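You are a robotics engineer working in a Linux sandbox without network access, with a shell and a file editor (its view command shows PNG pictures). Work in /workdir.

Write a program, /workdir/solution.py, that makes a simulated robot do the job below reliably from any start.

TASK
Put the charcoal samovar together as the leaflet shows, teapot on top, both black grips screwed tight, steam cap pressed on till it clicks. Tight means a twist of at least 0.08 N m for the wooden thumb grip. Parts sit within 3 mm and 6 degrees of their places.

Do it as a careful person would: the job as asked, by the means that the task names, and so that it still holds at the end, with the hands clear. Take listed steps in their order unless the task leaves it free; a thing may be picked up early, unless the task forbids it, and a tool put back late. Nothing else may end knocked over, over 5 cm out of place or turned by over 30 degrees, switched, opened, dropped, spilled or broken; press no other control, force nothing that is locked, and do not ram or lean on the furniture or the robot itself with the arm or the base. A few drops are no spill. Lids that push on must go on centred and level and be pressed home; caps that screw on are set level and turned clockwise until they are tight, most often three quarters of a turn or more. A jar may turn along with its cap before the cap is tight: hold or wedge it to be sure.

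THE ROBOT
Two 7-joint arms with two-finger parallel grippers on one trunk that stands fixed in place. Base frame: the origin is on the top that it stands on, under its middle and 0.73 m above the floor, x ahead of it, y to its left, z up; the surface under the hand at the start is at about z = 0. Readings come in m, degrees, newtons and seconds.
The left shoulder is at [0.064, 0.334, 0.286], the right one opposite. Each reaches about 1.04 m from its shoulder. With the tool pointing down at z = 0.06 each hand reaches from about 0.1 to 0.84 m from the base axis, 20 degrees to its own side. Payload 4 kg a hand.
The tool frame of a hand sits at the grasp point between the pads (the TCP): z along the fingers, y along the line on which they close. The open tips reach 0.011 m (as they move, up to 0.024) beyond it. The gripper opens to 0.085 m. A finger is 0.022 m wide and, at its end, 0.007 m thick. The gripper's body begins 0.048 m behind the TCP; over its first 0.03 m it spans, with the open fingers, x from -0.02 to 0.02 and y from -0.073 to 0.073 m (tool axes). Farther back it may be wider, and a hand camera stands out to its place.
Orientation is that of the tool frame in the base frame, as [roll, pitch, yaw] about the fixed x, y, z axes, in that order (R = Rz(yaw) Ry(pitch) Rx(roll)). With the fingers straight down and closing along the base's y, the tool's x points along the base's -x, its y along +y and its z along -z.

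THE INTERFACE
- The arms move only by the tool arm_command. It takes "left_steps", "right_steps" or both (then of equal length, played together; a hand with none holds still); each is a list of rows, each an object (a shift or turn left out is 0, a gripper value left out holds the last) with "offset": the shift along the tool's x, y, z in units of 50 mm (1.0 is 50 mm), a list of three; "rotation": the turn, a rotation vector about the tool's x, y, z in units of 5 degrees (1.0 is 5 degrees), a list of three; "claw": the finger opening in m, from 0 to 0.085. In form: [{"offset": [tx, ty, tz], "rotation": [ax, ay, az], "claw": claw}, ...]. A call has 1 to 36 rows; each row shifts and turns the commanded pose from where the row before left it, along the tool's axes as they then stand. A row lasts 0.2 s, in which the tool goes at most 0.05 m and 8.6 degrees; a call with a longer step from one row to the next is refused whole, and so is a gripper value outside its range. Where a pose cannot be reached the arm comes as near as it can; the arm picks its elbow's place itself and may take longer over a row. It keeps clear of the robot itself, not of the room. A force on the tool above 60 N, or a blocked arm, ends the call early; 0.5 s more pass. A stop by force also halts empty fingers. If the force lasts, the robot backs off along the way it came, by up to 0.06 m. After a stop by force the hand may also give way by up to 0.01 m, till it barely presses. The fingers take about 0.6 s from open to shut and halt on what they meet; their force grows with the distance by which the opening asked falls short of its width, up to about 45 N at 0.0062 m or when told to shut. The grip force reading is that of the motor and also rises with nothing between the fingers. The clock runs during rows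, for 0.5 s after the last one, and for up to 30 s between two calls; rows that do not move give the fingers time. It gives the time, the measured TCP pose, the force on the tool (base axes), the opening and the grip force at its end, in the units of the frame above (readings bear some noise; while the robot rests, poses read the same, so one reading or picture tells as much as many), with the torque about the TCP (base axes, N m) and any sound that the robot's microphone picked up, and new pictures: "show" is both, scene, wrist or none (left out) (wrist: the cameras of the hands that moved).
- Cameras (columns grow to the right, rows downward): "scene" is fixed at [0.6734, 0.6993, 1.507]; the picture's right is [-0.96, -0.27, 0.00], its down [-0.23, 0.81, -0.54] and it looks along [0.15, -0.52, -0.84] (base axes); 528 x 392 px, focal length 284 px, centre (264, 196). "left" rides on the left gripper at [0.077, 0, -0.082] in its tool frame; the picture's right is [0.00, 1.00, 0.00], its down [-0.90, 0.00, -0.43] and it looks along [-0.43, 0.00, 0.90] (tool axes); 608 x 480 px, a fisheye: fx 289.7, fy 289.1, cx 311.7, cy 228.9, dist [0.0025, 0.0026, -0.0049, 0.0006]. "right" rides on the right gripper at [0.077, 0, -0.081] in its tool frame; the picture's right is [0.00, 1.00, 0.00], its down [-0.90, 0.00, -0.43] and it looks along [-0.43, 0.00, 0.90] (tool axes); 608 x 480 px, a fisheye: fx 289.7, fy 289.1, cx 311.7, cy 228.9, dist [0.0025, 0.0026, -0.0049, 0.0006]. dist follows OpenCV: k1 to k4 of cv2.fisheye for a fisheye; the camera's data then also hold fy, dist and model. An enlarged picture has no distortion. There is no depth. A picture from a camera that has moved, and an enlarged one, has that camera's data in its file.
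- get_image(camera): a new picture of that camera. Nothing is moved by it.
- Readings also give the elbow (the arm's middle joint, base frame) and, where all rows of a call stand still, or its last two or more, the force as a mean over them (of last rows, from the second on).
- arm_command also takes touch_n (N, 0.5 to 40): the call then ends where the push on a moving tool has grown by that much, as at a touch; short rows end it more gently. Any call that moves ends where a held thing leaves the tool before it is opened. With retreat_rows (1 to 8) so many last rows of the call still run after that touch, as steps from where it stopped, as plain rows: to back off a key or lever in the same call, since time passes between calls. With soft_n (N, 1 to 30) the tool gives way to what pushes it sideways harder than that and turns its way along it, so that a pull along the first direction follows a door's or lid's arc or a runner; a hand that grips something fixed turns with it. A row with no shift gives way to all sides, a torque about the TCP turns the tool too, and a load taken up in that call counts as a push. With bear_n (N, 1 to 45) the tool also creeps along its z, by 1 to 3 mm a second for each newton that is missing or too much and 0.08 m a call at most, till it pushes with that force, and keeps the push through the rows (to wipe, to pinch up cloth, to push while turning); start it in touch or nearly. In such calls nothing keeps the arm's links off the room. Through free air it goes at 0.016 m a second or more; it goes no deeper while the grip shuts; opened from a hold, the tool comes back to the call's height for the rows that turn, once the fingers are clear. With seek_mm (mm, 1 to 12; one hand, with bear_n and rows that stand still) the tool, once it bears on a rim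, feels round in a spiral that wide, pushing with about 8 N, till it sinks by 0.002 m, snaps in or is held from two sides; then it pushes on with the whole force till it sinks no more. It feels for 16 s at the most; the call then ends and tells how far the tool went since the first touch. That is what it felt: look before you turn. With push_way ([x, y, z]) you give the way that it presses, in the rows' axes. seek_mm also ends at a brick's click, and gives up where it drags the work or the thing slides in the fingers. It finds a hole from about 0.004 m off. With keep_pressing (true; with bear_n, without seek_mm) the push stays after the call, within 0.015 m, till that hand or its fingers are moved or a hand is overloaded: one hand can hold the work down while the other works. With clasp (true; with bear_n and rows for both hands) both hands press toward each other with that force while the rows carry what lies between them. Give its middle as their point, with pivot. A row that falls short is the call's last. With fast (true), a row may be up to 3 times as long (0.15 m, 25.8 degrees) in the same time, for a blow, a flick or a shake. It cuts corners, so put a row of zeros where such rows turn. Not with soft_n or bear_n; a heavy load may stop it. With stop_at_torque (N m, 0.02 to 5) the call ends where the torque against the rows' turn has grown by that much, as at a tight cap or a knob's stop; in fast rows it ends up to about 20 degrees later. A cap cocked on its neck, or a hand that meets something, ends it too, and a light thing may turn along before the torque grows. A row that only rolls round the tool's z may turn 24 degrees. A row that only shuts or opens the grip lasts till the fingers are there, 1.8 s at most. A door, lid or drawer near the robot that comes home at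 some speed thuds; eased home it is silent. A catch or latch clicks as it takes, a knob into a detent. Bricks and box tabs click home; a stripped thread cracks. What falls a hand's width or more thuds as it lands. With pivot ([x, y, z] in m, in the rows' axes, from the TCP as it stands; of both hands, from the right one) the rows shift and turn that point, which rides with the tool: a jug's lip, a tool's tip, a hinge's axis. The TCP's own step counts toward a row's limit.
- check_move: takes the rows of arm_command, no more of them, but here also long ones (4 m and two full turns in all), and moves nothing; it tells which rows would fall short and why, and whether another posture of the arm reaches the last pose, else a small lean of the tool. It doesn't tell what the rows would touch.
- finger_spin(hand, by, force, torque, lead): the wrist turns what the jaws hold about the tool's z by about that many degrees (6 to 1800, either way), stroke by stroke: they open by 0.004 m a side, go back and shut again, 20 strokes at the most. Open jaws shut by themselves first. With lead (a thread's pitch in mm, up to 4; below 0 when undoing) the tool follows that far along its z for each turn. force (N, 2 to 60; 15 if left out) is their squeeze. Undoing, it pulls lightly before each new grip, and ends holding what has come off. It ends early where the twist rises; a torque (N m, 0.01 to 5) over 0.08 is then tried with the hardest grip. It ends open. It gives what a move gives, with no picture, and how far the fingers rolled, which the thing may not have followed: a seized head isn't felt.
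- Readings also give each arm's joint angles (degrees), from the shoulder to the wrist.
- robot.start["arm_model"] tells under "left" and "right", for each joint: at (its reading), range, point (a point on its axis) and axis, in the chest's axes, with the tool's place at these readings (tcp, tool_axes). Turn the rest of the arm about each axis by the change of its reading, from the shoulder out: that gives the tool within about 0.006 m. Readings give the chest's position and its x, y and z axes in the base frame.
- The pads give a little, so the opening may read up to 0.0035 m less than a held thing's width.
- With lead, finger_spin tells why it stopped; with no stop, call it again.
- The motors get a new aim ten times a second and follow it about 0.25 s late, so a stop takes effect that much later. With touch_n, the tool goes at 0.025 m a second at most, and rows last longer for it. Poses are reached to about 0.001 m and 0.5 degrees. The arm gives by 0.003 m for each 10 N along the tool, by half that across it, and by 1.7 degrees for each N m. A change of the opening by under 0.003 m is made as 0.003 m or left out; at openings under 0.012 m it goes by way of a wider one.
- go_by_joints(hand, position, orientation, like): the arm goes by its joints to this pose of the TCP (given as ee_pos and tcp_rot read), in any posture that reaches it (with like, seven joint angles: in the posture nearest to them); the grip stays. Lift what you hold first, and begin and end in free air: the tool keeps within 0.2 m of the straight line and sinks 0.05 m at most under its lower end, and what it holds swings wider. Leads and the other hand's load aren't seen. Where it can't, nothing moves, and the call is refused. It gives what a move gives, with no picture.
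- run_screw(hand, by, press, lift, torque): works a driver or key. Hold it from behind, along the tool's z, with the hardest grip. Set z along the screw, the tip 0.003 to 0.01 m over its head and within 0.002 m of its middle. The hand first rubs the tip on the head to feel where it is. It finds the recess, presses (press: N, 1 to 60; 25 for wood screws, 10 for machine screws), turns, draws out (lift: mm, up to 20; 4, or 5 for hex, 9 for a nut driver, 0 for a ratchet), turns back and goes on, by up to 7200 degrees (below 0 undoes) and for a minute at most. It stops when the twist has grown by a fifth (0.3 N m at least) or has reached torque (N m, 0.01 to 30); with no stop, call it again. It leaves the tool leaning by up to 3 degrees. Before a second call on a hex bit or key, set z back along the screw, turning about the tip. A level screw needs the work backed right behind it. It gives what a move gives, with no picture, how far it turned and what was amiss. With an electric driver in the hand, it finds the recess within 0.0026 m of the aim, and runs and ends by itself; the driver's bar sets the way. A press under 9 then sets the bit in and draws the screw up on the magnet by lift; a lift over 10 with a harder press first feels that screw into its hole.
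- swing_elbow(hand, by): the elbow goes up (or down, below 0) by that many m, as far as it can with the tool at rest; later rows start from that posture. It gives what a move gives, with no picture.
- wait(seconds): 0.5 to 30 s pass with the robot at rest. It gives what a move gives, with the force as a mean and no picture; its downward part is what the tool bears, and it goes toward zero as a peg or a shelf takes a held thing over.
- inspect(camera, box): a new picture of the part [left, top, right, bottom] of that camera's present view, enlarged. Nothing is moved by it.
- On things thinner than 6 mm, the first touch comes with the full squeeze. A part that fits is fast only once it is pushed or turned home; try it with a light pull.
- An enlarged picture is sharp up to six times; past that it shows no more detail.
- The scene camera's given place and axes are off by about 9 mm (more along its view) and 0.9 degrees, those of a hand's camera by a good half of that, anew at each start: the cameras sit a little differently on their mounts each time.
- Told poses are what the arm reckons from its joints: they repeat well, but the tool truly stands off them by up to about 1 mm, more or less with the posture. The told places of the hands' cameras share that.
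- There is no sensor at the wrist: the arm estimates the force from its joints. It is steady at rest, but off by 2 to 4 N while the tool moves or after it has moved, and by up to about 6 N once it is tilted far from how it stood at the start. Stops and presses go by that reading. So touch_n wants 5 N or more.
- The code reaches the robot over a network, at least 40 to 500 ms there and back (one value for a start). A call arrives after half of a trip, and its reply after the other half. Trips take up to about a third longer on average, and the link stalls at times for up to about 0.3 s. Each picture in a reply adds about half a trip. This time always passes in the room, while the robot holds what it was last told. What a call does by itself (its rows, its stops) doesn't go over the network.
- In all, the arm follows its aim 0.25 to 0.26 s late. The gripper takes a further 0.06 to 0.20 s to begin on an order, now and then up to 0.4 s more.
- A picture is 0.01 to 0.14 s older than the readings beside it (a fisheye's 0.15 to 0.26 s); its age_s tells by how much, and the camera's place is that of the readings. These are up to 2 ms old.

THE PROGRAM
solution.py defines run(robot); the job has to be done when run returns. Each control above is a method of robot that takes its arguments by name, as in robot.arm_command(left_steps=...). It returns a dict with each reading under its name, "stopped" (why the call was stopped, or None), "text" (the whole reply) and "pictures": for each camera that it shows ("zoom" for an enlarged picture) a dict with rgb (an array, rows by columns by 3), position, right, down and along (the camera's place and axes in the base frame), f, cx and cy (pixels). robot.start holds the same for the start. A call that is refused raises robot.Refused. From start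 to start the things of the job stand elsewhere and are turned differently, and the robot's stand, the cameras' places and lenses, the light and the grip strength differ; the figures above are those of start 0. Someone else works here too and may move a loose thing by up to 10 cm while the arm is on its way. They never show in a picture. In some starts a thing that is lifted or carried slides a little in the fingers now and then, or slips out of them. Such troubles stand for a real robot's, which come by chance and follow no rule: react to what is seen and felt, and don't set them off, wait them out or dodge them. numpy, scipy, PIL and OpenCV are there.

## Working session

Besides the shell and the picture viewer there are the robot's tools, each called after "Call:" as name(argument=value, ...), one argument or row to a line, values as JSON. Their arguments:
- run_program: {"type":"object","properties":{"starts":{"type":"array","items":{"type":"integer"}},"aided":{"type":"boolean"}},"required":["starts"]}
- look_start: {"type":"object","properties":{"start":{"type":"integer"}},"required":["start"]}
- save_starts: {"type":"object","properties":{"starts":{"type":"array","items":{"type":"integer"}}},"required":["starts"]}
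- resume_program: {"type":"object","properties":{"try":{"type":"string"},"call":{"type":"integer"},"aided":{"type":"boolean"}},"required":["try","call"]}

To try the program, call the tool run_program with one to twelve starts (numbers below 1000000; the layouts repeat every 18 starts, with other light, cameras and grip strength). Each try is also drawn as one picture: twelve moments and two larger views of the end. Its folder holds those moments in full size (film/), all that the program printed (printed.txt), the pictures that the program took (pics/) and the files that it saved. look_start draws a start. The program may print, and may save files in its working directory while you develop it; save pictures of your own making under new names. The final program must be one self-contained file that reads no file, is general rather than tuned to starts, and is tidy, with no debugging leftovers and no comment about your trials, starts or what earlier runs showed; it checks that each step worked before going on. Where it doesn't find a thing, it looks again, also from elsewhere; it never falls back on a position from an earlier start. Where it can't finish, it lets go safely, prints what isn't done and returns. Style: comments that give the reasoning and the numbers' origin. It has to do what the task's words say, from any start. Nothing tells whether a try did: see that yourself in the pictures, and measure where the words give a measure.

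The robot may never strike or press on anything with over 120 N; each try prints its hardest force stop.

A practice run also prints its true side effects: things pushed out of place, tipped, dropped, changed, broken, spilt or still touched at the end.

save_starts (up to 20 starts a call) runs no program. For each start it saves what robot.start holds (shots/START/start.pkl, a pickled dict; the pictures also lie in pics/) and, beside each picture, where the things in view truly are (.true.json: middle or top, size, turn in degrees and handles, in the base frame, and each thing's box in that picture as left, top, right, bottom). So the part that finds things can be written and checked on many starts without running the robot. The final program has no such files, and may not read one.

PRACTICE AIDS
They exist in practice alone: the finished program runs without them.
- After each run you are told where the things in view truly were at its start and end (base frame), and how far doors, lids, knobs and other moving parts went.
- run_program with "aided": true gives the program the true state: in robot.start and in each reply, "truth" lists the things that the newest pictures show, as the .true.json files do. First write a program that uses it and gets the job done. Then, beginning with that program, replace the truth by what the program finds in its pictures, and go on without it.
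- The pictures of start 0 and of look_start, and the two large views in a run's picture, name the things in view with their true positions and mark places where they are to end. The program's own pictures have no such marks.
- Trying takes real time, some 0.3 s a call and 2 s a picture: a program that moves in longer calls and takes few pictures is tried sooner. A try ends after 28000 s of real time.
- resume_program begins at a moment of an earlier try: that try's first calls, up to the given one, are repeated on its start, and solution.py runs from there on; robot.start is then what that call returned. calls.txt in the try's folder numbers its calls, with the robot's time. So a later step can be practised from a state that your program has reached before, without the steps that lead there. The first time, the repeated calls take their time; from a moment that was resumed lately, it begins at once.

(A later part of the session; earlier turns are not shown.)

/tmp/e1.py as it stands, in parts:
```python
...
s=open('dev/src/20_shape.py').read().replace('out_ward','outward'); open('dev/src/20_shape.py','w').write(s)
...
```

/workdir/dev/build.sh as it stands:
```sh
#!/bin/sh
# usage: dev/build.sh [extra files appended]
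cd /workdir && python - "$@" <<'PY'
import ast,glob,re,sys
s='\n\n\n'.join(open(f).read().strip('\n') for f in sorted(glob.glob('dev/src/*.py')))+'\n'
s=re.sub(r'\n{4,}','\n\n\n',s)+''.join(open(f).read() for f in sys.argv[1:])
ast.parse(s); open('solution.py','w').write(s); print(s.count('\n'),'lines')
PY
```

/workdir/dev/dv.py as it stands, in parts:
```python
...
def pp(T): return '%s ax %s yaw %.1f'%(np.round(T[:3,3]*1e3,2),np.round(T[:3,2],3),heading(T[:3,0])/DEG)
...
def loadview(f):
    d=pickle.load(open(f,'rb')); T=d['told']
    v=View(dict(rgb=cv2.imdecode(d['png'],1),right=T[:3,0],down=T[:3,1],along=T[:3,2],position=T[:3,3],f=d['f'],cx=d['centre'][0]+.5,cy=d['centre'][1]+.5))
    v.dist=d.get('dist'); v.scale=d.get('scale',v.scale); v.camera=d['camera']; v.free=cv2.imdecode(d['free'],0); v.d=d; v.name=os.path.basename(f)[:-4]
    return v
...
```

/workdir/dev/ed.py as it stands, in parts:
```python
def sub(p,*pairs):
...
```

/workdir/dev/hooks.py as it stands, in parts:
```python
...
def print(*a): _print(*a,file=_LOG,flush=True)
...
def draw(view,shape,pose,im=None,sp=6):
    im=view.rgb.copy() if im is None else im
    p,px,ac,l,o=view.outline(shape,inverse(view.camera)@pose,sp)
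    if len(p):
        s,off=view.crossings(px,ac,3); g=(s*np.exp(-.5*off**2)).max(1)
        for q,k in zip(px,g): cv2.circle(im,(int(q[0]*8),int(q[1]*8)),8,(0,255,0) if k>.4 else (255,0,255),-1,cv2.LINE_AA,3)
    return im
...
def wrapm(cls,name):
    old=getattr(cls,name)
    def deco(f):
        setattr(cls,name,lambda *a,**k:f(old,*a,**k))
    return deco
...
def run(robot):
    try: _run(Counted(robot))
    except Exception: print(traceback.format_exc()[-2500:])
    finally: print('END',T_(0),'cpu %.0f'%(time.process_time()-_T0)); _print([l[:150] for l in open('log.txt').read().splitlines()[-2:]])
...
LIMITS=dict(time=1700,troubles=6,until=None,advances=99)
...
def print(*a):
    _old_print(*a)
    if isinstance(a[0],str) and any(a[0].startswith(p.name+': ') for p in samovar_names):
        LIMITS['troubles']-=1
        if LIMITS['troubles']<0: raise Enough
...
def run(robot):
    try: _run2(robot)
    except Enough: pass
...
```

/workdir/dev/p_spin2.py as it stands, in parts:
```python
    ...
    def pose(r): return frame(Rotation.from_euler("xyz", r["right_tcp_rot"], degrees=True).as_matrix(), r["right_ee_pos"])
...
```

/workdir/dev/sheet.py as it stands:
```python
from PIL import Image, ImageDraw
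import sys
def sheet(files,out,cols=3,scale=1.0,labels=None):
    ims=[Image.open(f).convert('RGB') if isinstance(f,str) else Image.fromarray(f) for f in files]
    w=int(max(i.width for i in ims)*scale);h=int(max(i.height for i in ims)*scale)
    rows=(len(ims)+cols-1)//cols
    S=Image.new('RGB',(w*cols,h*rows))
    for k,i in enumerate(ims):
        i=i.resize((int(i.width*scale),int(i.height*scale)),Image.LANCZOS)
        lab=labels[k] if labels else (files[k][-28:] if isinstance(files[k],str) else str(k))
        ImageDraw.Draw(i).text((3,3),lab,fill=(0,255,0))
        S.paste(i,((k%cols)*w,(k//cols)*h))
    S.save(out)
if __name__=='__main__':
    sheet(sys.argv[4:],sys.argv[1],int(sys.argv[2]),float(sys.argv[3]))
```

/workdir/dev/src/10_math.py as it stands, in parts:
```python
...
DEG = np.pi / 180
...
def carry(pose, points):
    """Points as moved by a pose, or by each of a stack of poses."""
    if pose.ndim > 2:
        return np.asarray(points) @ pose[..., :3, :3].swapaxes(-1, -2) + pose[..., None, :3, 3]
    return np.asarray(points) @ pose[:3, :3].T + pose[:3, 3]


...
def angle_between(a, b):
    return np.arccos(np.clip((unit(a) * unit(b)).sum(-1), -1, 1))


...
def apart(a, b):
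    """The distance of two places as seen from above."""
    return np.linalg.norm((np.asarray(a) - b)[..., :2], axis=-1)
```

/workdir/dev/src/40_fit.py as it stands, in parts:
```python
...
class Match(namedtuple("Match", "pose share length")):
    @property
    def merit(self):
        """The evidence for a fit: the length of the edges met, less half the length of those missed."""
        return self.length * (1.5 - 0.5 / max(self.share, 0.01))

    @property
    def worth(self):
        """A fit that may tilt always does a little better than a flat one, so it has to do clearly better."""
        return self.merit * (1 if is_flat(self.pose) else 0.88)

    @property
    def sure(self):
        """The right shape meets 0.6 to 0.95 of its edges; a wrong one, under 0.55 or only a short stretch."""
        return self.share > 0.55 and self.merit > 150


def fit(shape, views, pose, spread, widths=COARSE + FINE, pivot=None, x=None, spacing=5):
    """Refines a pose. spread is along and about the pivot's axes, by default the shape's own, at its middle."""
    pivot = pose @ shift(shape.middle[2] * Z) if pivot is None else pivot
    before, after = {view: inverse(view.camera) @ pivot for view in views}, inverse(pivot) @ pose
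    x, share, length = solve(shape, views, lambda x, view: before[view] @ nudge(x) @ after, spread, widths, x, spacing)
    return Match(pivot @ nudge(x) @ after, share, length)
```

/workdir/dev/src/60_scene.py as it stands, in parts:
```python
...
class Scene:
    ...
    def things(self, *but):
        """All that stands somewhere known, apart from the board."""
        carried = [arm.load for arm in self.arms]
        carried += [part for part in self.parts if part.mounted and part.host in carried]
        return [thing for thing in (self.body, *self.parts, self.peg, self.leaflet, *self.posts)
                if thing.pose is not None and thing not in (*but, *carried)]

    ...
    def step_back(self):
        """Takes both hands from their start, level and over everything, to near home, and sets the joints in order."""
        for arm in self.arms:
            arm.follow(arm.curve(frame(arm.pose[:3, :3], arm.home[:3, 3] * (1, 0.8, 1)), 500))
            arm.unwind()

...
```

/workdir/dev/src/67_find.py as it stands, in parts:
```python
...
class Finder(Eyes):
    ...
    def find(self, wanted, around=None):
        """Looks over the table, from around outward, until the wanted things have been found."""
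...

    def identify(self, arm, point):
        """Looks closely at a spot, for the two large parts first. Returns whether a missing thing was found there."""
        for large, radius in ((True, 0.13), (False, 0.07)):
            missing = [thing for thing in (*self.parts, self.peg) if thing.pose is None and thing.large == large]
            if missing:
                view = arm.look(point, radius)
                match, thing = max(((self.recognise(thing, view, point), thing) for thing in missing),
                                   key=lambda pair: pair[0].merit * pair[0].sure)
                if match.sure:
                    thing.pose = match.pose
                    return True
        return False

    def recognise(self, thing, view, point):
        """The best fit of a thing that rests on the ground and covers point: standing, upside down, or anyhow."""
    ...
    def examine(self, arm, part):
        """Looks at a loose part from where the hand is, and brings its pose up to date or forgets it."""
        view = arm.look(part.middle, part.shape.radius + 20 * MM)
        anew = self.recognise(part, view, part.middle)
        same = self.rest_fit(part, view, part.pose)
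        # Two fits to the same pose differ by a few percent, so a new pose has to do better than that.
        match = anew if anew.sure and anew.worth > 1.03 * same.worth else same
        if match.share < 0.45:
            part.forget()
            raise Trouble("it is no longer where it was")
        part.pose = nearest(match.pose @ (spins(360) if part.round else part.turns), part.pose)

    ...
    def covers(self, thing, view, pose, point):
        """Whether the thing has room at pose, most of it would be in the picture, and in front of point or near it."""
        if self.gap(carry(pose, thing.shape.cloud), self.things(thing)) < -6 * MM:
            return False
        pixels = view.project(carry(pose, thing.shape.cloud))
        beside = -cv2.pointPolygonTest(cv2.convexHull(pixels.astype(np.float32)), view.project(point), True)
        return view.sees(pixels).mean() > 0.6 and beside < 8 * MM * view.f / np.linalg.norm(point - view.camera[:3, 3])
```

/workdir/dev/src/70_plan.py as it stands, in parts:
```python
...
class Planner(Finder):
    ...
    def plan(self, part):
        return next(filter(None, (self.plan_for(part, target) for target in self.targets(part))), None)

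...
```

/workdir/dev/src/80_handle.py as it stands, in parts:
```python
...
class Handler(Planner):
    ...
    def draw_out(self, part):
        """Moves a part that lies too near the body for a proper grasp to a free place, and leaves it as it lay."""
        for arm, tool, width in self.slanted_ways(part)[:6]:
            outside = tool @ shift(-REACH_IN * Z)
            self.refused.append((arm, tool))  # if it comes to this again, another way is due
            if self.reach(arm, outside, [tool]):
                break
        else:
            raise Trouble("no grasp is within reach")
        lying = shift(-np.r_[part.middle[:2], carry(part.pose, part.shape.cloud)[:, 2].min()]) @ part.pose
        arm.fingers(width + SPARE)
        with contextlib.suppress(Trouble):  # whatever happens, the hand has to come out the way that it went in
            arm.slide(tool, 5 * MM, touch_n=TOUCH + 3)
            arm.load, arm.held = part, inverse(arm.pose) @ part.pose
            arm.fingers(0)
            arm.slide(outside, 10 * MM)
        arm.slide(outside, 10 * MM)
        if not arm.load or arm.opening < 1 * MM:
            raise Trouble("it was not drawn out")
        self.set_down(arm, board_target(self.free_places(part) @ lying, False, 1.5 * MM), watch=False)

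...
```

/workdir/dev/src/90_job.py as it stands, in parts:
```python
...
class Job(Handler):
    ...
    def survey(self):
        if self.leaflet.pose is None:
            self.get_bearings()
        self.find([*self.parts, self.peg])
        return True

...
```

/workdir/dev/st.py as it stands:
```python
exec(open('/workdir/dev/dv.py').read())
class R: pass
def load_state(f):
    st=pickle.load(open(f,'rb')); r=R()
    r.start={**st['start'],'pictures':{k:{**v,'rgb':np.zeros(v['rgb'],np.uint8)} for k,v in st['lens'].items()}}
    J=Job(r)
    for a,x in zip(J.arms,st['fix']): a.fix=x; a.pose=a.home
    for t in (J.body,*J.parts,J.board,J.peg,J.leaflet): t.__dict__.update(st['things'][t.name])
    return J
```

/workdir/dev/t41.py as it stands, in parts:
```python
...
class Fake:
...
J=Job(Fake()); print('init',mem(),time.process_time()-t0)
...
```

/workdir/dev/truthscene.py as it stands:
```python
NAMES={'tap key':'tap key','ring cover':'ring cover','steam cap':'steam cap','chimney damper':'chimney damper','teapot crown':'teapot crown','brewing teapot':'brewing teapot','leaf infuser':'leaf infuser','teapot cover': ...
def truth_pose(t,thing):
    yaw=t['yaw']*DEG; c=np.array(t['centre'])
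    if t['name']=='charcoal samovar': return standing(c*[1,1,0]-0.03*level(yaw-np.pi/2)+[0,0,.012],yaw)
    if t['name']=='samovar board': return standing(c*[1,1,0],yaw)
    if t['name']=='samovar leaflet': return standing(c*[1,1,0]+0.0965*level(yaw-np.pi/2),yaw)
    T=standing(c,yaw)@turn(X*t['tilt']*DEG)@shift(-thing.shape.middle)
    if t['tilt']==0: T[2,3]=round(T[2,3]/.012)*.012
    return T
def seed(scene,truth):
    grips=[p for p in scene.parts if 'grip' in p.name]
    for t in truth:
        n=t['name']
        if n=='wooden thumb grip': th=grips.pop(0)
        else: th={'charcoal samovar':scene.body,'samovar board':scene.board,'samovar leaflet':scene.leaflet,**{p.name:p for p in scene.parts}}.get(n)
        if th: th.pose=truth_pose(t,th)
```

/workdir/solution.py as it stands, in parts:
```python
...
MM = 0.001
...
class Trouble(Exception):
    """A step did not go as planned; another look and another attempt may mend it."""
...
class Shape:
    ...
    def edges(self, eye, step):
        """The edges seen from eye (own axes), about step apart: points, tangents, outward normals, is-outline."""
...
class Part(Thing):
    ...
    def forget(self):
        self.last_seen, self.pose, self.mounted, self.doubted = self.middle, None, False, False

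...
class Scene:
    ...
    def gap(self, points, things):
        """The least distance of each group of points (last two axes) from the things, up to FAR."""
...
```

Call:
run_program(
  starts=[919,920,923,924,927,928,929,932,939,940,941],
)

```text
start 919: the program ran to its end; ended at 568 s after 267 calls; force stops 0; side effects: none; picture: runs/063_start919/film.png
truly, at the start (base frame, m): charcoal samovar middle [0.404, -0.016, 0.112], turned -127.0 degrees; tap key middle [0.714, -0.054, 0.042], turned -102.0 degrees; ring cover middle [0.573, -0.245, 0.025], turned -143.0 degrees; chimney damper middle [0.627, -0.055, 0.025], turned -20.0 degrees; teapot crown middle [0.6, 0.12, 0.035], turned 171.0 degrees; brewing teapot middle [0.29, 0.17, 0.045], turned 30.0 degrees; leaf infuser middle [0.226, 0.398, 0.025], turned -34.0 degrees; teapot cover middle [0.207, 0.28, 0.027], turned 86.0 degrees; wooden thumb grip middle [0.798, -0.317, 0.025], turned -160.0 degrees; wooden thumb grip middle [0.764, -0.367, 0.025], turned -82.0 degrees; steam cap middle [0.683, -0.287, 0.021], turned 18.0 degrees; samovar leaflet middle [0.439, -0.441, 0.133], turned 133.0 degrees; samovar board middle [0.494, -0.002, 0.018], turned 132.0 degrees
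truly, at the end (base frame, m): charcoal samovar middle [0.404, -0.016, 0.112], turned -127.0 degrees; tap key middle [0.349, 0.026, 0.12], turned -127.0 degrees; ring cover middle [0.43, -0.034, 0.184], turned -127.0 degrees; chimney damper middle [0.627, -0.055, 0.025], turned -20.0 degrees; teapot crown middle [0.6, 0.12, 0.035], turned 171.0 degrees; brewing teapot middle [0.29, 0.17, 0.045], turned 30.0 degrees; leaf infuser middle [0.226, 0.398, 0.025], turned -34.0 degrees; teapot cover middle [0.207, 0.28, 0.027], turned 86.0 degrees; wooden thumb grip middle [0.798, -0.317, 0.025], turned -160.0 degrees; wooden thumb grip middle [0.764, -0.367, 0.025], turned -82.0 degrees; steam cap middle [0.683, -0.287, 0.021], turned 18.0 degrees; samovar leaflet middle [0.439, -0.441, 0.133], turned 133.0 degrees
left thumb grip: no grasp is within reach
left thumb grip: no grasp is within reach
left thumb grip: no grasp is within reach
left thumb grip: no grasp is within reach
left thumb grip: no grasp is within reach
left thumb grip: no grasp is within reach
left thumb grip: no grasp is within reach
left thumb grip: no grasp is within reach
left thumb grip: no grasp is within reach
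left thumb grip: no grasp is within reach
left thumb grip: no grasp is within reach
left thumb grip: no grasp is within reach
left thumb grip: no grasp is within reach
left thumb grip: no grasp is within reach
left thumb grip: given up
Not done: left thumb grip, right thumb grip, steam cap, chimney damper, teapot crown, brewing teapot, leaf infuser, teapot cover

start 920: the program ran to its end; ended at 1088 s after 518 calls; force stops 0; side effects: none; picture: runs/063_start920/film.png
truly, at the start (base frame, m): charcoal samovar middle [0.481, -0.019, 0.112], turned -135.0 degrees; tap key middle [0.711, -0.121, 0.042], turned 109.0 degrees; ring cover middle [0.583, -0.26, 0.025], turned -161.0 degrees; chimney damper middle [0.777, -0.363, 0.025], turned 165.0 degrees; teapot crown middle [0.143, 0.205, 0.035], turned -70.0 degrees; brewing teapot middle [0.211, 0.062, 0.045], turned -131.0 degrees; leaf infuser middle [0.302, -0.073, 0.031], turned 59.0 degrees; teapot cover middle [0.417, 0.252, 0.021], turned -149.0 degrees; wooden thumb grip middle [0.747, -0.202, 0.025], turned 49.0 degrees; wooden thumb grip middle [0.672, -0.06, 0.025], turned -69.0 degrees; steam cap middle [0.62, -0.472, 0.009], turned -144.0 degrees; samovar leaflet middle [0.378, -0.471, 0.133], turned 145.0 degrees; samovar board middle [0.456, -0.039, 0.018], turned 135.0 degrees
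truly, at the end (base frame, m): charcoal samovar middle [0.481, -0.018, 0.112], turned -135.0 degrees; tap key middle [0.432, 0.029, 0.12], turned -135.0 degrees; ring cover middle [0.503, -0.041, 0.184], turned -135.0 degrees; teapot crown middle [0.503, -0.04, 0.22], turned -69.0 degrees; brewing teapot middle [0.504, -0.04, 0.27], turned -135.0 degrees; leaf infuser middle [0.504, -0.041, 0.285], turned 61.0 degrees; teapot cover middle [0.503, -0.041, 0.311], turned -160.0 degrees; wooden thumb grip middle [0.464, -0.08, 0.196], turned 48.0 degrees; wooden thumb grip middle [0.542, -0.002, 0.196], turned -70.0 degrees; steam cap middle [0.464, -0.002, 0.192], turned 47.0 degrees; samovar leaflet middle [0.378, -0.471, 0.133], turned 145.0 degrees
steam cap: it is no longer where it was
The samovar is put together.

start 923: the program ran to its end; ended at 1005 s after 526 calls; force stops 0; side effects: none; picture: runs/063_start923/film.png
truly, at the start (base frame, m): charcoal samovar middle [0.525, -0.004, 0.112], turned 132.0 degrees; tap key middle [0.573, -0.276, 0.042], turned 136.0 degrees; ring cover middle [0.757, -0.18, 0.025], turned 7.0 degrees; chimney damper middle [0.625, -0.345, 0.025], turned 121.0 degrees; teapot crown middle [0.415, 0.104, 0.035], turned -53.0 degrees; brewing teapot middle [0.28, 0.141, 0.045], turned 74.0 degrees; leaf infuser middle [0.391, 0.25, 0.031], turned -135.0 degrees; teapot cover middle [0.165, 0.294, 0.027], turned -165.0 degrees; wooden thumb grip middle [0.699, -0.426, 0.025], turned 165.0 degrees; wooden thumb grip middle [0.433, -0.332, 0.011], turned 93.0 degrees; steam cap middle [0.771, -0.361, 0.021], turned 58.0 degrees; samovar leaflet middle [0.415, -0.548, 0.133], turned 148.0 degrees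; samovar board middle [0.464, -0.033, 0.018], turned 134.0 degrees
truly, at the end (base frame, m): charcoal samovar middle [0.525, -0.004, 0.112], turned 132.0 degrees; tap key middle [0.577, 0.043, 0.12], turned 132.0 degrees; ring cover middle [0.503, -0.024, 0.184], turned 132.0 degrees; chimney damper middle [0.503, -0.024, 0.217], turned 136.0 degrees; teapot crown middle [0.503, -0.025, 0.22], turned -55.0 degrees; brewing teapot middle [0.503, -0.025, 0.27], turned 133.0 degrees; leaf infuser middle [0.504, -0.025, 0.285], turned -137.0 degrees; teapot cover middle [0.504, -0.025, 0.311], turned 147.0 degrees; wooden thumb grip middle [0.54, -0.065, 0.196], turned 165.0 degrees; wooden thumb grip middle [0.467, 0.017, 0.196], turned 38.0 degrees; steam cap middle [0.544, 0.012, 0.192], turned 54.0 degrees; samovar leaflet middle [0.415, -0.548, 0.133], turned 148.0 degrees
chimney damper: the fingers did not close on it
chimney damper: it is no longer where it was
The samovar is put together.

start 924: the program ran to its end; ended at 963 s after 499 calls; force stops 0; side effects: none; picture: runs/063_start924/film.png
truly, at the start (base frame, m): charcoal samovar middle [0.511, -0.033, 0.112], turned 46.0 degrees; tap key middle [0.693, -0.187, 0.042], turned 118.0 degrees; ring cover middle [0.595, -0.305, 0.025], turned -40.0 degrees; chimney damper middle [0.424, -0.233, 0.025], turned -164.0 degrees; teapot crown middle [0.335, -0.101, 0.035], turned -125.0 degrees; brewing teapot middle [0.211, 0.036, 0.045], turned 82.0 degrees; leaf infuser middle [0.319, 0.312, 0.031], turned -168.0 degrees; teapot cover middle [0.305, 0.181, 0.027], turned 151.0 degrees; wooden thumb grip middle [0.727, -0.404, 0.025], turned -146.0 degrees; wooden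 thumb grip middle [0.779, -0.305, 0.025], turned 132.0 degrees; steam cap middle [0.858, -0.211, 0.021], turned 48.0 degrees; samovar board middle [0.465, -0.046, 0.018], turned 135.0 degrees; samovar leaflet middle [0.453, -0.523, 0.133], turned 145.0 degrees
truly, at the end (base frame, m): charcoal samovar middle [0.511, -0.033, 0.112], turned 46.0 degrees; tap key middle [0.561, -0.081, 0.12], turned -134.0 degrees; ring cover middle [0.488, -0.011, 0.184], turned 46.0 degrees; teapot crown middle [0.489, -0.012, 0.22], turned -125.0 degrees; brewing teapot middle [0.489, -0.012, 0.27], turned 46.0 degrees; leaf infuser middle [0.49, -0.011, 0.285], turned -165.0 degrees; teapot cover middle [0.49, -0.012, 0.311], turned 152.0 degrees; wooden thumb grip middle [0.527, 0.028, 0.196], turned -69.0 degrees; wooden thumb grip middle [0.45, -0.051, 0.196], turned 161.0 degrees; steam cap middle [0.528, -0.05, 0.192], turned 63.0 degrees; samovar leaflet middle [0.453, -0.523, 0.133], turned 145.0 degrees
The samovar is put together.

start 927: the program ran to its end; ended at 940 s after 477 calls; force stops 0; side effects: none; picture: runs/063_start927/film.png
truly, at the start (base frame, m): charcoal samovar middle [0.447, -0.095, 0.112], turned -53.0 degrees; tap key middle [0.772, -0.311, 0.042], turned 44.0 degrees; ring cover middle [0.579, -0.285, 0.025], turned 118.0 degrees; chimney damper middle [0.725, -0.132, 0.025], turned -107.0 degrees; teapot crown middle [0.482, 0.186, 0.03], turned -140.0 degrees; brewing teapot middle [0.194, 0.135, 0.045], turned -166.0 degrees; leaf infuser middle [0.298, -0.01, 0.031], turned 63.0 degrees; teapot cover middle [0.228, 0.304, 0.027], turned 139.0 degrees; wooden thumb grip middle [0.849, -0.246, 0.025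], turned 0.0 degrees; wooden thumb grip middle [0.71, -0.379, 0.025], turned -103.0 degrees; steam cap middle [0.632, -0.021, 0.021], turned -56.0 degrees; samovar board middle [0.469, -0.053, 0.018], turned 136.0 degrees; samovar leaflet middle [0.429, -0.472, 0.133], turned 135.0 degrees
truly, at the end (base frame, m): charcoal samovar middle [0.447, -0.095, 0.112], turned -53.0 degrees; tap key middle [0.392, -0.137, 0.12], turned 127.0 degrees; ring cover middle [0.471, -0.077, 0.184], turned -52.0 degrees; teapot crown middle [0.472, -0.076, 0.22], turned -150.0 degrees; brewing teapot middle [0.472, -0.076, 0.27], turned -53.0 degrees; leaf infuser middle [0.472, -0.076, 0.285], turned 70.0 degrees; teapot cover middle [0.472, -0.075, 0.311], turned 147.0 degrees; wooden thumb grip middle [0.505, -0.12, 0.196], turned -7.0 degrees; wooden thumb grip middle [0.438, -0.033, 0.196], turned -80.0 degrees; steam cap middle [0.428, -0.11, 0.192], turned -48.0 degrees; samovar leaflet middle [0.429, -0.472, 0.133], turned 135.0 degrees
The samovar is put together.

start 928: the program ran to its end; ended at 1248 s after 510 calls; force stops 0; side effects: none; picture: runs/063_start928/film.png
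truly, at the start (base frame, m): charcoal samovar middle [0.457, -0.019, 0.112], turned 64.0 degrees; tap key middle [0.533, -0.318, 0.042], turned 127.0 degrees; ring cover middle [0.63, -0.217, 0.025], turned 33.0 degrees; chimney damper middle [0.684, -0.425, 0.025], turned 31.0 degrees; teapot crown middle [0.156, 0.204, 0.035], turned -14.0 degrees; brewing teapot middle [0.254, 0.076, 0.045], turned -152.0 degrees; leaf infuser middle [0.347, 0.177, 0.031], turned 87.0 degrees; teapot cover middle [0.384, 0.261, 0.027], turned -147.0 degrees; wooden thumb grip middle [0.735, -0.295, 0.025], turned -111.0 degrees; wooden thumb grip middle [0.804, -0.311, 0.025], turned -142.0 degrees; steam cap middle [0.78, -0.39, 0.009], turned -86.0 degrees; samovar leaflet middle [0.454, -0.541, 0.133], turned 147.0 degrees; samovar board middle [0.457, -0.031, 0.018], turned 136.0 degrees
truly, at the end (base frame, m): charcoal samovar middle [0.457, -0.019, 0.112], turned 64.0 degrees; tap key middle [0.52, -0.048, 0.12], turned -115.0 degrees; ring cover middle [0.43, -0.006, 0.184], turned 64.0 degrees; teapot crown middle [0.429, -0.006, 0.22], turned -9.0 degrees; brewing teapot middle [0.429, -0.007, 0.27], turned 65.0 degrees; leaf infuser middle [0.43, -0.006, 0.285], turned 93.0 degrees; teapot cover middle [0.429, -0.006, 0.311], turned -158.0 degrees; wooden thumb grip middle [0.406, -0.056, 0.196], turned -46.0 degrees; wooden thumb grip middle [0.454, 0.043, 0.196], turned -107.0 degrees; steam cap middle [0.48, -0.03, 0.192], turned 85.0 degrees; samovar leaflet middle [0.454, -0.541, 0.133], turned 147.0 degrees
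The samovar is put together.

start 929: the program ran to its end; ended at 1020 s after 521 calls; force stops 0; side effects: none; picture: runs/063_start929/film.png
truly, at the start (base frame, m): charcoal samovar middle [0.476, -0.045, 0.112], turned 131.0 degrees; tap key middle [0.701, -0.182, 0.042], turned 73.0 degrees; ring cover middle [0.572, -0.247, 0.025], turned 134.0 degrees; chimney damper middle [0.766, -0.36, 0.025], turned -1.0 degrees; teapot crown middle [0.28, 0.23, 0.035], turned 126.0 degrees; brewing teapot middle [0.203, 0.162, 0.045], turned 132.0 degrees; leaf infuser middle [0.263, 0.006, 0.031], turned -32.0 degrees; teapot cover middle [0.22, 0.34, 0.027], turned 53.0 degrees; wooden thumb grip middle [0.793, -0.184, 0.025], turned 92.0 degrees; wooden thumb grip middle [0.649, -0.159, 0.025], turned 165.0 degrees; steam cap middle [0.601, -0.422, 0.021], turned 168.0 degrees; samovar leaflet middle [0.403, -0.541, 0.133], turned 127.0 degrees; samovar board middle [0.449, -0.04, 0.018], turned 134.0 degrees
truly, at the end (base frame, m): charcoal samovar middle [0.475, -0.055, 0.112], turned 128.0 degrees; tap key middle [0.529, -0.013, 0.12], turned 128.0 degrees; ring cover middle [0.451, -0.073, 0.184], turned 127.0 degrees; teapot crown middle [0.451, -0.074, 0.22], turned 119.0 degrees; brewing teapot middle [0.451, -0.074, 0.27], turned 128.0 degrees; leaf infuser middle [0.451, -0.072, 0.285], turned -26.0 degrees; teapot cover middle [0.451, -0.072, 0.311], turned 46.0 degrees; wooden thumb grip middle [0.484, -0.117, 0.196], turned 54.0 degrees; wooden thumb grip middle [0.418, -0.03, 0.196], turned 172.0 degrees; steam cap middle [0.495, -0.04, 0.192], turned 176.0 degrees; samovar leaflet middle [0.403, -0.541, 0.133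], turned 127.0 degrees
right thumb grip: the samovar has shifted under the hand
The samovar is put together.

start 932: the program ran to its end; ended at 1077 s after 551 calls; force stops 0; side effects: none; picture: runs/063_start932/film.png
truly, at the start (base frame, m): charcoal samovar middle [0.454, -0.07, 0.112], turned 134.0 degrees; tap key middle [0.593, 0.019, 0.042], turned 100.0 degrees; ring cover middle [0.614, -0.286, 0.025], turned 178.0 degrees; chimney damper middle [0.687, -0.417, 0.025], turned -164.0 degrees; teapot crown middle [0.195, 0.369, 0.026], turned -172.0 degrees; brewing teapot middle [0.319, 0.067, 0.045], turned 134.0 degrees; leaf infuser middle [0.417, 0.185, 0.031], turned 160.0 degrees; teapot cover middle [0.229, 0.236, 0.027], turned -133.0 degrees; wooden thumb grip middle [0.603, -0.507, 0.011], turned 157.0 degrees; wooden thumb grip middle [0.859, -0.241, 0.025], turned -129.0 degrees; samovar leaflet middle [0.369, -0.469, 0.133], turned 140.0 degrees; samovar board middle [0.478, -0.047, 0.018], turned 134.0 degrees
truly, at the end (base frame, m): charcoal samovar middle [0.454, -0.07, 0.112], turned 134.0 degrees; tap key middle [0.504, -0.022, 0.12], turned 134.0 degrees; ring cover middle [0.432, -0.092, 0.184], turned 134.0 degrees; teapot crown middle [0.432, -0.092, 0.22], turned -136.0 degrees; brewing teapot middle [0.433, -0.093, 0.27], turned 134.0 degrees; leaf infuser middle [0.433, -0.093, 0.285], turned 163.0 degrees; teapot cover middle [0.433, -0.093, 0.311], turned -130.0 degrees; wooden thumb grip middle [0.471, -0.132, 0.196], turned -135.0 degrees; wooden thumb grip middle [0.394, -0.053, 0.196], turned -145.0 degrees; steam cap middle [0.472, -0.054, 0.192], turned 29.0 degrees; samovar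 leaflet middle [0.369, -0.469, 0.133], turned 140.0 degrees
chimney damper: the fingers did not close on it
chimney damper: it is no longer where it was
brewing teapot: the hand cannot bring it to its place as it is held
teapot cover: the right arm was stopped (stopped in row 13 (right hand): the held thing left the tool; the commanded pose is now the measured one)
The samovar is put together.

start 939: the program ran to its end; ended at 1175 s after 610 calls; force stops 0; side effects: none; picture: runs/063_start939/film.png
truly, at the start (base frame, m): charcoal samovar middle [0.429, -0.048, 0.112], turned 137.0 degrees; tap key middle [0.608, -0.376, 0.02], turned -47.0 degrees; ring cover middle [0.587, -0.196, 0.025], turned -115.0 degrees; chimney damper middle [0.742, -0.084, 0.025], turned 149.0 degrees; teapot crown middle [0.283, 0.351, 0.035], turned 149.0 degrees; brewing teapot middle [0.231, 0.061, 0.045], turned -156.0 degrees; leaf infuser middle [0.353, 0.237, 0.031], turned -33.0 degrees; teapot cover middle [0.519, 0.13, 0.027], turned -144.0 degrees; wooden thumb grip middle [0.759, -0.238, 0.025], turned 63.0 degrees; wooden thumb grip middle [0.844, -0.208, 0.025], turned -109.0 degrees; steam cap middle [0.455, -0.292, 0.01], turned 59.0 degrees; samovar leaflet middle [0.485, -0.484, 0.133], turned 131.0 degrees; samovar board middle [0.453, -0.023, 0.018], turned 137.0 degrees
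truly, at the end (base frame, m): charcoal samovar middle [0.43, -0.048, 0.112], turned 137.0 degrees; tap key middle [0.477, 0.002, 0.12], turned -43.0 degrees; ring cover middle [0.409, -0.07, 0.184], turned 137.0 degrees; teapot crown middle [0.409, -0.07, 0.22], turned 151.0 degrees; brewing teapot middle [0.41, -0.07, 0.27], turned 137.0 degrees; leaf infuser middle [0.409, -0.07, 0.285], turned -31.0 degrees; teapot cover middle [0.408, -0.07, 0.311], turned -143.0 degrees; wooden thumb grip middle [0.449, -0.108, 0.196], turned 4.0 degrees; wooden thumb grip middle [0.369, -0.032, 0.196], turned -137.0 degrees; steam cap middle [0.447, -0.03, 0.192], turned -87.0 degrees; samovar leaflet middle [0.485, -0.484, 0.133], turned 132.0 degrees
right thumb grip: the fingers did not close on it
right thumb grip: it is no longer where it was
steam cap: the hand cannot bring it to its place as it is held
The samovar is put together.

start 940: the program ran to its end; ended at 912 s after 468 calls; force stops 0; side effects: none; picture: runs/063_start940/film.png
truly, at the start (base frame, m): charcoal samovar middle [0.453, -0.069, 0.112], turned -139.0 degrees; tap key middle [0.511, 0.072, 0.042], turned 117.0 degrees; ring cover middle [0.592, -0.248, 0.025], turned 56.0 degrees; chimney damper middle [0.518, -0.355, 0.019], turned 28.0 degrees; teapot crown middle [0.353, 0.093, 0.035], turned 92.0 degrees; brewing teapot middle [0.188, 0.034, 0.045], turned 157.0 degrees; leaf infuser middle [0.426, 0.228, 0.025], turned 77.0 degrees; teapot cover middle [0.138, 0.268, 0.027], turned -131.0 degrees; wooden thumb grip middle [0.672, -0.342, 0.025], turned 88.0 degrees; wooden thumb grip middle [0.674, -0.05, 0.025], turned -107.0 degrees; steam cap middle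 [0.594, -0.404, 0.021], turned -132.0 degrees; samovar board middle [0.439, -0.036, 0.018], turned 136.0 degrees; samovar leaflet middle [0.437, -0.487, 0.133], turned 139.0 degrees
truly, at the end (base frame, m): charcoal samovar middle [0.453, -0.069, 0.112], turned -139.0 degrees; tap key middle [0.408, -0.017, 0.12], turned 41.0 degrees; ring cover middle [0.474, -0.093, 0.184], turned -139.0 degrees; teapot crown middle [0.473, -0.093, 0.22], turned 89.0 degrees; brewing teapot middle [0.473, -0.093, 0.27], turned -139.0 degrees; leaf infuser middle [0.473, -0.093, 0.285], turned 71.0 degrees; teapot cover middle [0.473, -0.093, 0.311], turned -132.0 degrees; wooden thumb grip middle [0.516, -0.058, 0.196], turned 83.0 degrees; wooden thumb grip middle [0.432, -0.129, 0.196], turned -112.0 degrees; steam cap middle [0.438, -0.052, 0.192], turned -136.0 degrees; samovar leaflet middle [0.437, -0.487, 0.133], turned 139.0 degrees
The samovar is put together.

start 941: the program ran to its end; ended at 948 s after 497 calls; force stops 0; side effects: none; picture: runs/063_start941/film.png
truly, at the start (base frame, m): charcoal samovar middle [0.525, -0.004, 0.112], turned 132.0 degrees; tap key middle [0.573, -0.276, 0.042], turned 136.0 degrees; ring cover middle [0.757, -0.18, 0.025], turned 7.0 degrees; chimney damper middle [0.625, -0.345, 0.025], turned 121.0 degrees; teapot crown middle [0.415, 0.104, 0.035], turned -53.0 degrees; brewing teapot middle [0.28, 0.141, 0.045], turned 74.0 degrees; leaf infuser middle [0.391, 0.25, 0.031], turned -135.0 degrees; teapot cover middle [0.165, 0.294, 0.027], turned -165.0 degrees; wooden thumb grip middle [0.699, -0.426, 0.025], turned 165.0 degrees; wooden thumb grip middle [0.433, -0.332, 0.011],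 turned 93.0 degrees; steam cap middle [0.771, -0.361, 0.021], turned 58.0 degrees; samovar board middle [0.464, -0.033, 0.018], turned 134.0 degrees; samovar leaflet middle [0.415, -0.548, 0.133], turned 148.0 degrees
truly, at the end (base frame, m): charcoal samovar middle [0.525, -0.004, 0.112], turned 132.0 degrees; tap key middle [0.576, 0.043, 0.12], turned 132.0 degrees; ring cover middle [0.502, -0.025, 0.184], turned 132.0 degrees; chimney damper middle [0.503, -0.025, 0.217], turned 119.0 degrees; teapot crown middle [0.503, -0.024, 0.22], turned -55.0 degrees; brewing teapot middle [0.504, -0.024, 0.27], turned 132.0 degrees; leaf infuser middle [0.504, -0.024, 0.285], turned -137.0 degrees; teapot cover middle [0.503, -0.024, 0.311], turned 148.0 degrees; wooden thumb grip middle [0.539, -0.066, 0.196], turned -167.0 degrees; wooden thumb grip middle [0.465, 0.016, 0.196], turned 40.0 degrees; steam cap middle [0.543, 0.012, 0.192], turned 55.0 degrees; samovar leaflet middle [0.415, -0.548, 0.133], turned 148.0 degrees
The samovar is put together.
```

```bash
cd /workdir && P=runs/063_start919/pics; python dev/sheet.py /tmp/a.png 6 0.4 $(for n in 064 068 069 071 075 079 080 082 085 094 098 099 100 102 112 117 121 154 159 187 188 190 202 206; do ls $P/${n}_zoom.png; done)
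```

```text
(no output)
```

View /tmp/a.png

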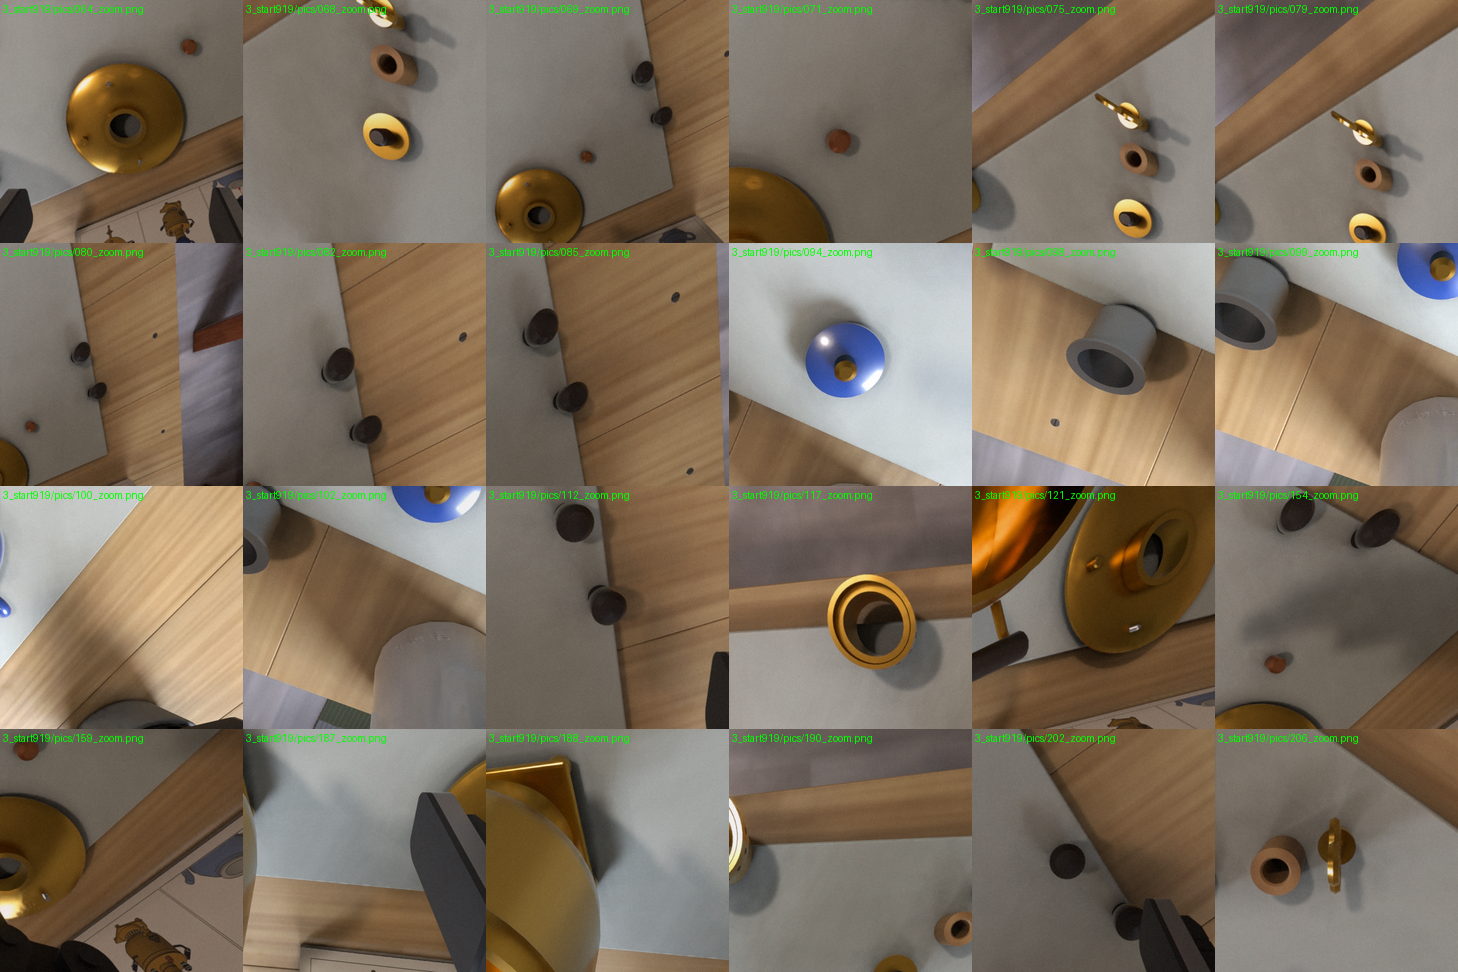

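```bash
cd /workdir && export OMP_NUM_THREADS=1 && sed -e '/^t0=time/,$d' dev/t41.py > dev/fake.py && cat > dev/t42.py <<'E'
exec(open('/workdir/dev/fake.py').read())
F=Fake(); J=Job(F); log=[]
old=Finder.identify
def ident(self,arm,point):
    before={t for t in self.things()}; r=old(self,arm,point)
    for t in set(self.things())-before:
        m=last['rec'][t]; print(F.last[-12:],t.name,np.round(t.middle,3),'tilt %.0f sh %.2f merit %.0f'%(angle_between(t.pose[:3,2],Z)/DEG,m.share,m.merit),flush=True)
        cv2.imwrite('/tmp/f_%s.png'%t.name.replace(' ','_'),draw(last['view'],t.shape,t.pose)[...,::-1])
    if not r and apart(point,np.array([.78,-.34,0]))<.06: print('  miss',F.last[-12:],point,[(t.name,round(m.share,2),round(m.merit)) for t,m in last['rec'].items() if m.share>.3])
    return r
last={}
oldr=Finder.recognise
def rec(self,thing,view,point):
    if last.get('view') is not view: last.update(view=view,rec={})
    m=last['rec'][thing]=oldr(self,thing,view,point); return m
Finder.identify,Finder.recognise=ident,rec
ol=Fake.load
def load(s,f): s.last=f; return ol(s,f)
Fake.load=load
J.step_back()
try: J.survey()
except Exception as e: print('ended',repr(e))
pickle.dump(dict(fix=[a.fix for a in J.arms],things={t.name:t.pose for t in (J.body,*J.parts,J.board,J.peg,J.leaflet)}),open('/tmp/s919.pkl','wb'))
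print(pp(J.board.pose),pp(J.leaflet.pose))
for g in J.grips:
    if g.pose is not None: print(g.name,pp(g.pose),J.plan(g) is not None)
E
timeout 570 python dev/t42.py runs/063_start919
```

```text
064_zoom.png ring cover [ 0.574 -0.246  0.025] tilt 0 sh 0.78 merit 1394
068_zoom.png chimney damper [ 0.628 -0.055  0.025] tilt 0 sh 0.66 merit 394
071_zoom.png steam cap [ 0.684 -0.287  0.021] tilt 0 sh 0.72 merit 212
075_zoom.png peg [ 0.684 -0.06   0.024] tilt 0 sh 0.73 merit 382
079_zoom.png tap key [ 0.715 -0.054  0.042] tilt 0 sh 0.61 merit 305
082_zoom.png left thumb grip [ 0.799 -0.318  0.025] tilt 0 sh 0.56 merit 181
  miss 085_zoom.png [ 0.7692 -0.3746  0.022 ] [('right thumb grip', np.float64(0.53), 149), ('teapot crown', np.float64(0.4), 86)]
094_zoom.png teapot cover [0.208 0.28  0.027] tilt 0 sh 0.78 merit 823
097_left.png brewing teapot [0.291 0.169 0.039] tilt 2 sh 0.59 merit 306
098_zoom.png leaf infuser [0.226 0.398 0.025] tilt 26 sh 0.82 merit 1158
  miss 112_zoom.png [ 0.7638 -0.3687  0.022 ] [('right thumb grip', np.float64(0.54), 216)]
117_zoom.png teapot crown [0.601 0.119 0.035] tilt 0 sh 0.77 merit 1849
  miss 153_zoom.png [ 0.7638 -0.3687  0.022 ] [('right thumb grip', np.float64(0.44), 61)]
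202_zoom.png right thumb grip [ 0.799 -0.317  0.025] tilt 0 sh 0.57 merit 217
[494.7  -2.4   0. ] ax [0. 0. 1.] yaw 132.4 [ 510.55 -376.37    0.  ] ax [0. 0. 1.] yaw 132.7
left thumb grip [ 799.08 -317.62   12.  ] ax [-0.  0.  1.] yaw -0.1 False
right thumb grip [ 799.11 -317.13   12.  ] ax [-0.  0.  1.] yaw -0.8 False
```

```bash
cd /workdir && export OMP_NUM_THREADS=1 && cat > dev/t43.py <<'E'
exec(open('/workdir/dev/st.py').read())
J=load_state('runs/044_start115/state_455_brewing_teapot.pkl'); g=J.grips[1]
F=sorted(glob.glob('runs/04[14]_*/[0-9]*spot.pkl'))[int(sys.argv[1])::2]; t0=time.time(); out=[]
rng=np.random.default_rng(0)
for i in rng.permutation(len(F)):
    f=F[i]
    if time.time()-t0>480: break
    v=loadview(f); T=v.d['truth']; p=v.d['point']
    if not T or v.dist is not None: continue
    for t in (J.body,*J.parts,J.board,J.peg,J.leaflet): t.pose=dict(v.d['things']).get(t.name); t.mounted=False
    g.pose=None
    m=J.recognise(g,v,p)
    if m.share<.3: out.append((f,'none',0,0)); continue
    c=carry(m.pose,g.shape.middle); t=min(T,key=lambda t:np.linalg.norm(c-t['centre'])); d=np.linalg.norm(c-t['centre'])
    out.append((f,t['name'] if d<(.006 if 'grip' in t['name'] else .04) else 'other',m.share,m.merit))
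pickle.dump(out,open('/tmp/grip%s.pkl'%sys.argv[1],'wb'))
E
(python dev/t43.py 0 & python dev/t43.py 1; wait); python - <<'E'
import pickle,collections
o=pickle.load(open('/tmp/grip0.pkl','rb'))+pickle.load(open('/tmp/grip1.pkl','rb')); print(len(o),collections.Counter(x[1] for x in o))
print('true ',sorted((round(float(s),2),round(m)) for f,n,s,m in o if 'grip' in n))
print('false',sorted((round(float(s),2),round(m),n[-7:]) for f,n,s,m in o if 'grip' not in n and s>.42))
E
```

```text
219 Counter({'none': 136, 'wooden thumb grip': 33, 'other': 19, 'steam cap': 11, 'chimney damper': 5, 'teapot cover': 4, 'ring cover': 4, 'teapot crown': 3, 'brewing teapot': 2, 'tap key': 2})
true  [(0.61, 209), (0.62, 154), (0.62, 211), (0.65, 221), (0.67, 260), (0.69, 262), (0.69, 290), (0.69, 325), (0.7, 248), (0.71, 291), (0.71, 298), (0.72, 317), (0.72, 329), (0.72, 380), (0.73, 292), (0.74, 364), (0.74, 411), (0.75, 349), (0.75, 368), (0.76, 349), (0.76, 388), (0.77, 285), (0.77, 384), (0.78, 365), (0.78, 369), (0.79, 319), (0.8, 413), (0.81, 401), (0.81, 414), (0.82, 396), (0.92, 419), (0.92, 462), (0.94, 395)]
false [(0.42, 56, ' damper'), (0.42, 69, 'other'), (0.43, 53, 'other'), (0.43, 67, 'other'), (0.43, 76, 'other'), (0.44, 88, 'other'), (0.46, 69, 'other'), (0.48, 97, 'tap key'), (0.49, 115, 'other'), (0.5, 108, 'eam cap'), (0.55, 150, 'other'), (0.78, 380, 'other')]
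```

```bash
cd /workdir && export OMP_NUM_THREADS=1 && python - <<'E'
exec(open('dev/ed.py').read())
sub('40_fit.py',(('''
    @property
    def sure(self):''','\n\ndef fit('),''))
sub('67_find.py',
("pair[0].merit * pair[0].sure)\n                if match.sure:","pair[0].merit * self.is_sure(*pair))\n                if self.is_sure(match, thing):"),
("anew.sure and anew.worth","self.is_sure(anew, part) and anew.worth"),
("    def identify(self, arm, point):",'''    def is_sure(self, match, thing):
        """The right shape meets 0.6 to 0.95 of its edges; a wrong one, under 0.55 or only a short stretch."""
        # In dim light a black grip shows little more than its outline, which makes up about half of its edges.
        return match.share > (0.48 if thing in self.grips else 0.55) and match.merit > 150

    def identify(self, arm, point):'''),
('''        if self.gap(carry(pose, thing.shape.cloud), self.things(thing)) < -6 * MM:
            return False
''','''        others, middle = self.things(thing), carry(pose, thing.shape.middle)
        # The grips are alike, so one fits on the other without cutting into it. No two middles lie within 12 mm.
        if (self.gap(carry(pose, thing.shape.cloud), others) < -6 * MM
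                or any(np.linalg.norm(other.middle - middle) < 12 * MM for other in others)):
            return False
'''))
sub('80_handle.py',
('''        else:
            raise Trouble("no grasp is within reach")
''','''        else:
            self.find_anew(part.middle)
            raise Trouble("no grasp is within reach")
'''))
sub('67_find.py',("    def is_sure(self",'''    def find_anew(self, around):
        """Looks again for the loose parts within a hand's width of a place: they may have been mistaken or moved."""
        near = [part for part in self.parts
                if part.pose is not None and not part.mounted and apart(part.middle, around) < 0.08]
        for part in near:
            part.forget()
        self.find(near, around)

    def is_sure(self'''))
E
sed -n '/^class Match/,/^def fit/p' dev/src/40_fit.py; grep -n "\.sure" dev/src/*.py dev/hooks.py; dev/build.sh; awk 'length>120{print FILENAME": "FNR": "length}' solution.py
python - <<'E'
import pickle,subprocess
o=pickle.load(open('/tmp/grip0.pkl','rb'))+pickle.load(open('/tmp/grip1.pkl','rb'))
F=[f[:-3]+'jpg' for f,n,s,m in sorted(o,key=lambda x:-x[2]) if 'grip' not in n and s>.485]; print(F)
subprocess.run(['python','dev/sheet.py','/tmp/a.png','4','0.45',*F])
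E
timeout 500 python dev/t42.py runs/063_start919 | tail -9
```

```text
class Match(namedtuple("Match", "pose share length")):
    @property
    def merit(self):
        """The evidence for a fit: the length of the edges met, less half the length of those missed."""
        return self.length * (1.5 - 0.5 / max(self.share, 0.01))

    @property
    def worth(self):
        """A fit that may tilt always does a little better than a flat one, so it has to do clearly better."""
        return self.merit * (1 if is_flat(self.pose) else 0.88)


def fit(shape, views, pose, spread, widths=COARSE + FINE, pivot=None, x=None, spacing=5):
2180 lines
['runs/041_start9/029_spot.jpg', 'runs/044_start118/034_spot.jpg', 'runs/044_start111/019_spot.jpg', 'runs/044_start111/029_spot.jpg']
  miss 085_zoom.png [ 0.7692 -0.3746  0.022 ] [('right thumb grip', np.float64(0.53), 149), ('teapot crown', np.float64(0.4), 86)]
094_zoom.png teapot cover [0.208 0.28  0.027] tilt 0 sh 0.78 merit 823
097_left.png brewing teapot [0.291 0.169 0.039] tilt 2 sh 0.59 merit 306
098_zoom.png leaf infuser [0.226 0.398 0.025] tilt 26 sh 0.82 merit 1158
112_zoom.png right thumb grip [ 0.765 -0.367  0.025] tilt 0 sh 0.54 merit 216
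117_zoom.png teapot crown [0.601 0.119 0.035] tilt 0 sh 0.77 merit 1849
[494.7  -2.4   0. ] ax [0. 0. 1.] yaw 132.4 [ 510.55 -376.37    0.  ] ax [0. 0. 1.] yaw 132.7
left thumb grip [ 799.08 -317.62   12.  ] ax [-0.  0.  1.] yaw -0.1 True
right thumb grip [ 765.1  -367.26   12.  ] ax [0. 0. 1.] yaw 0.0 True
```

View /tmp/a.png

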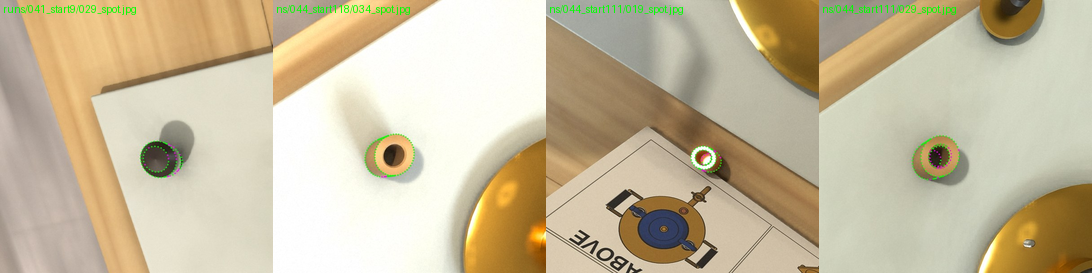

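```bash
cd /workdir && cat dev/lim.py && cat > dev/e42.py <<'E'

LIMITS.update(until='steam cap',troubles=4,time=1400,advances=7)
@wrapm(Job,'survey')
def _(old,self):
    r=old(self); self.grips[1].pose=self.grips[0].pose.copy(); return r
E
dev/build.sh dev/truthscene.py dev/hooks.py dev/lim.py dev/e42.py
```

```text
LIMITS.update(troubles=12,time=2400)
2373 lines
```

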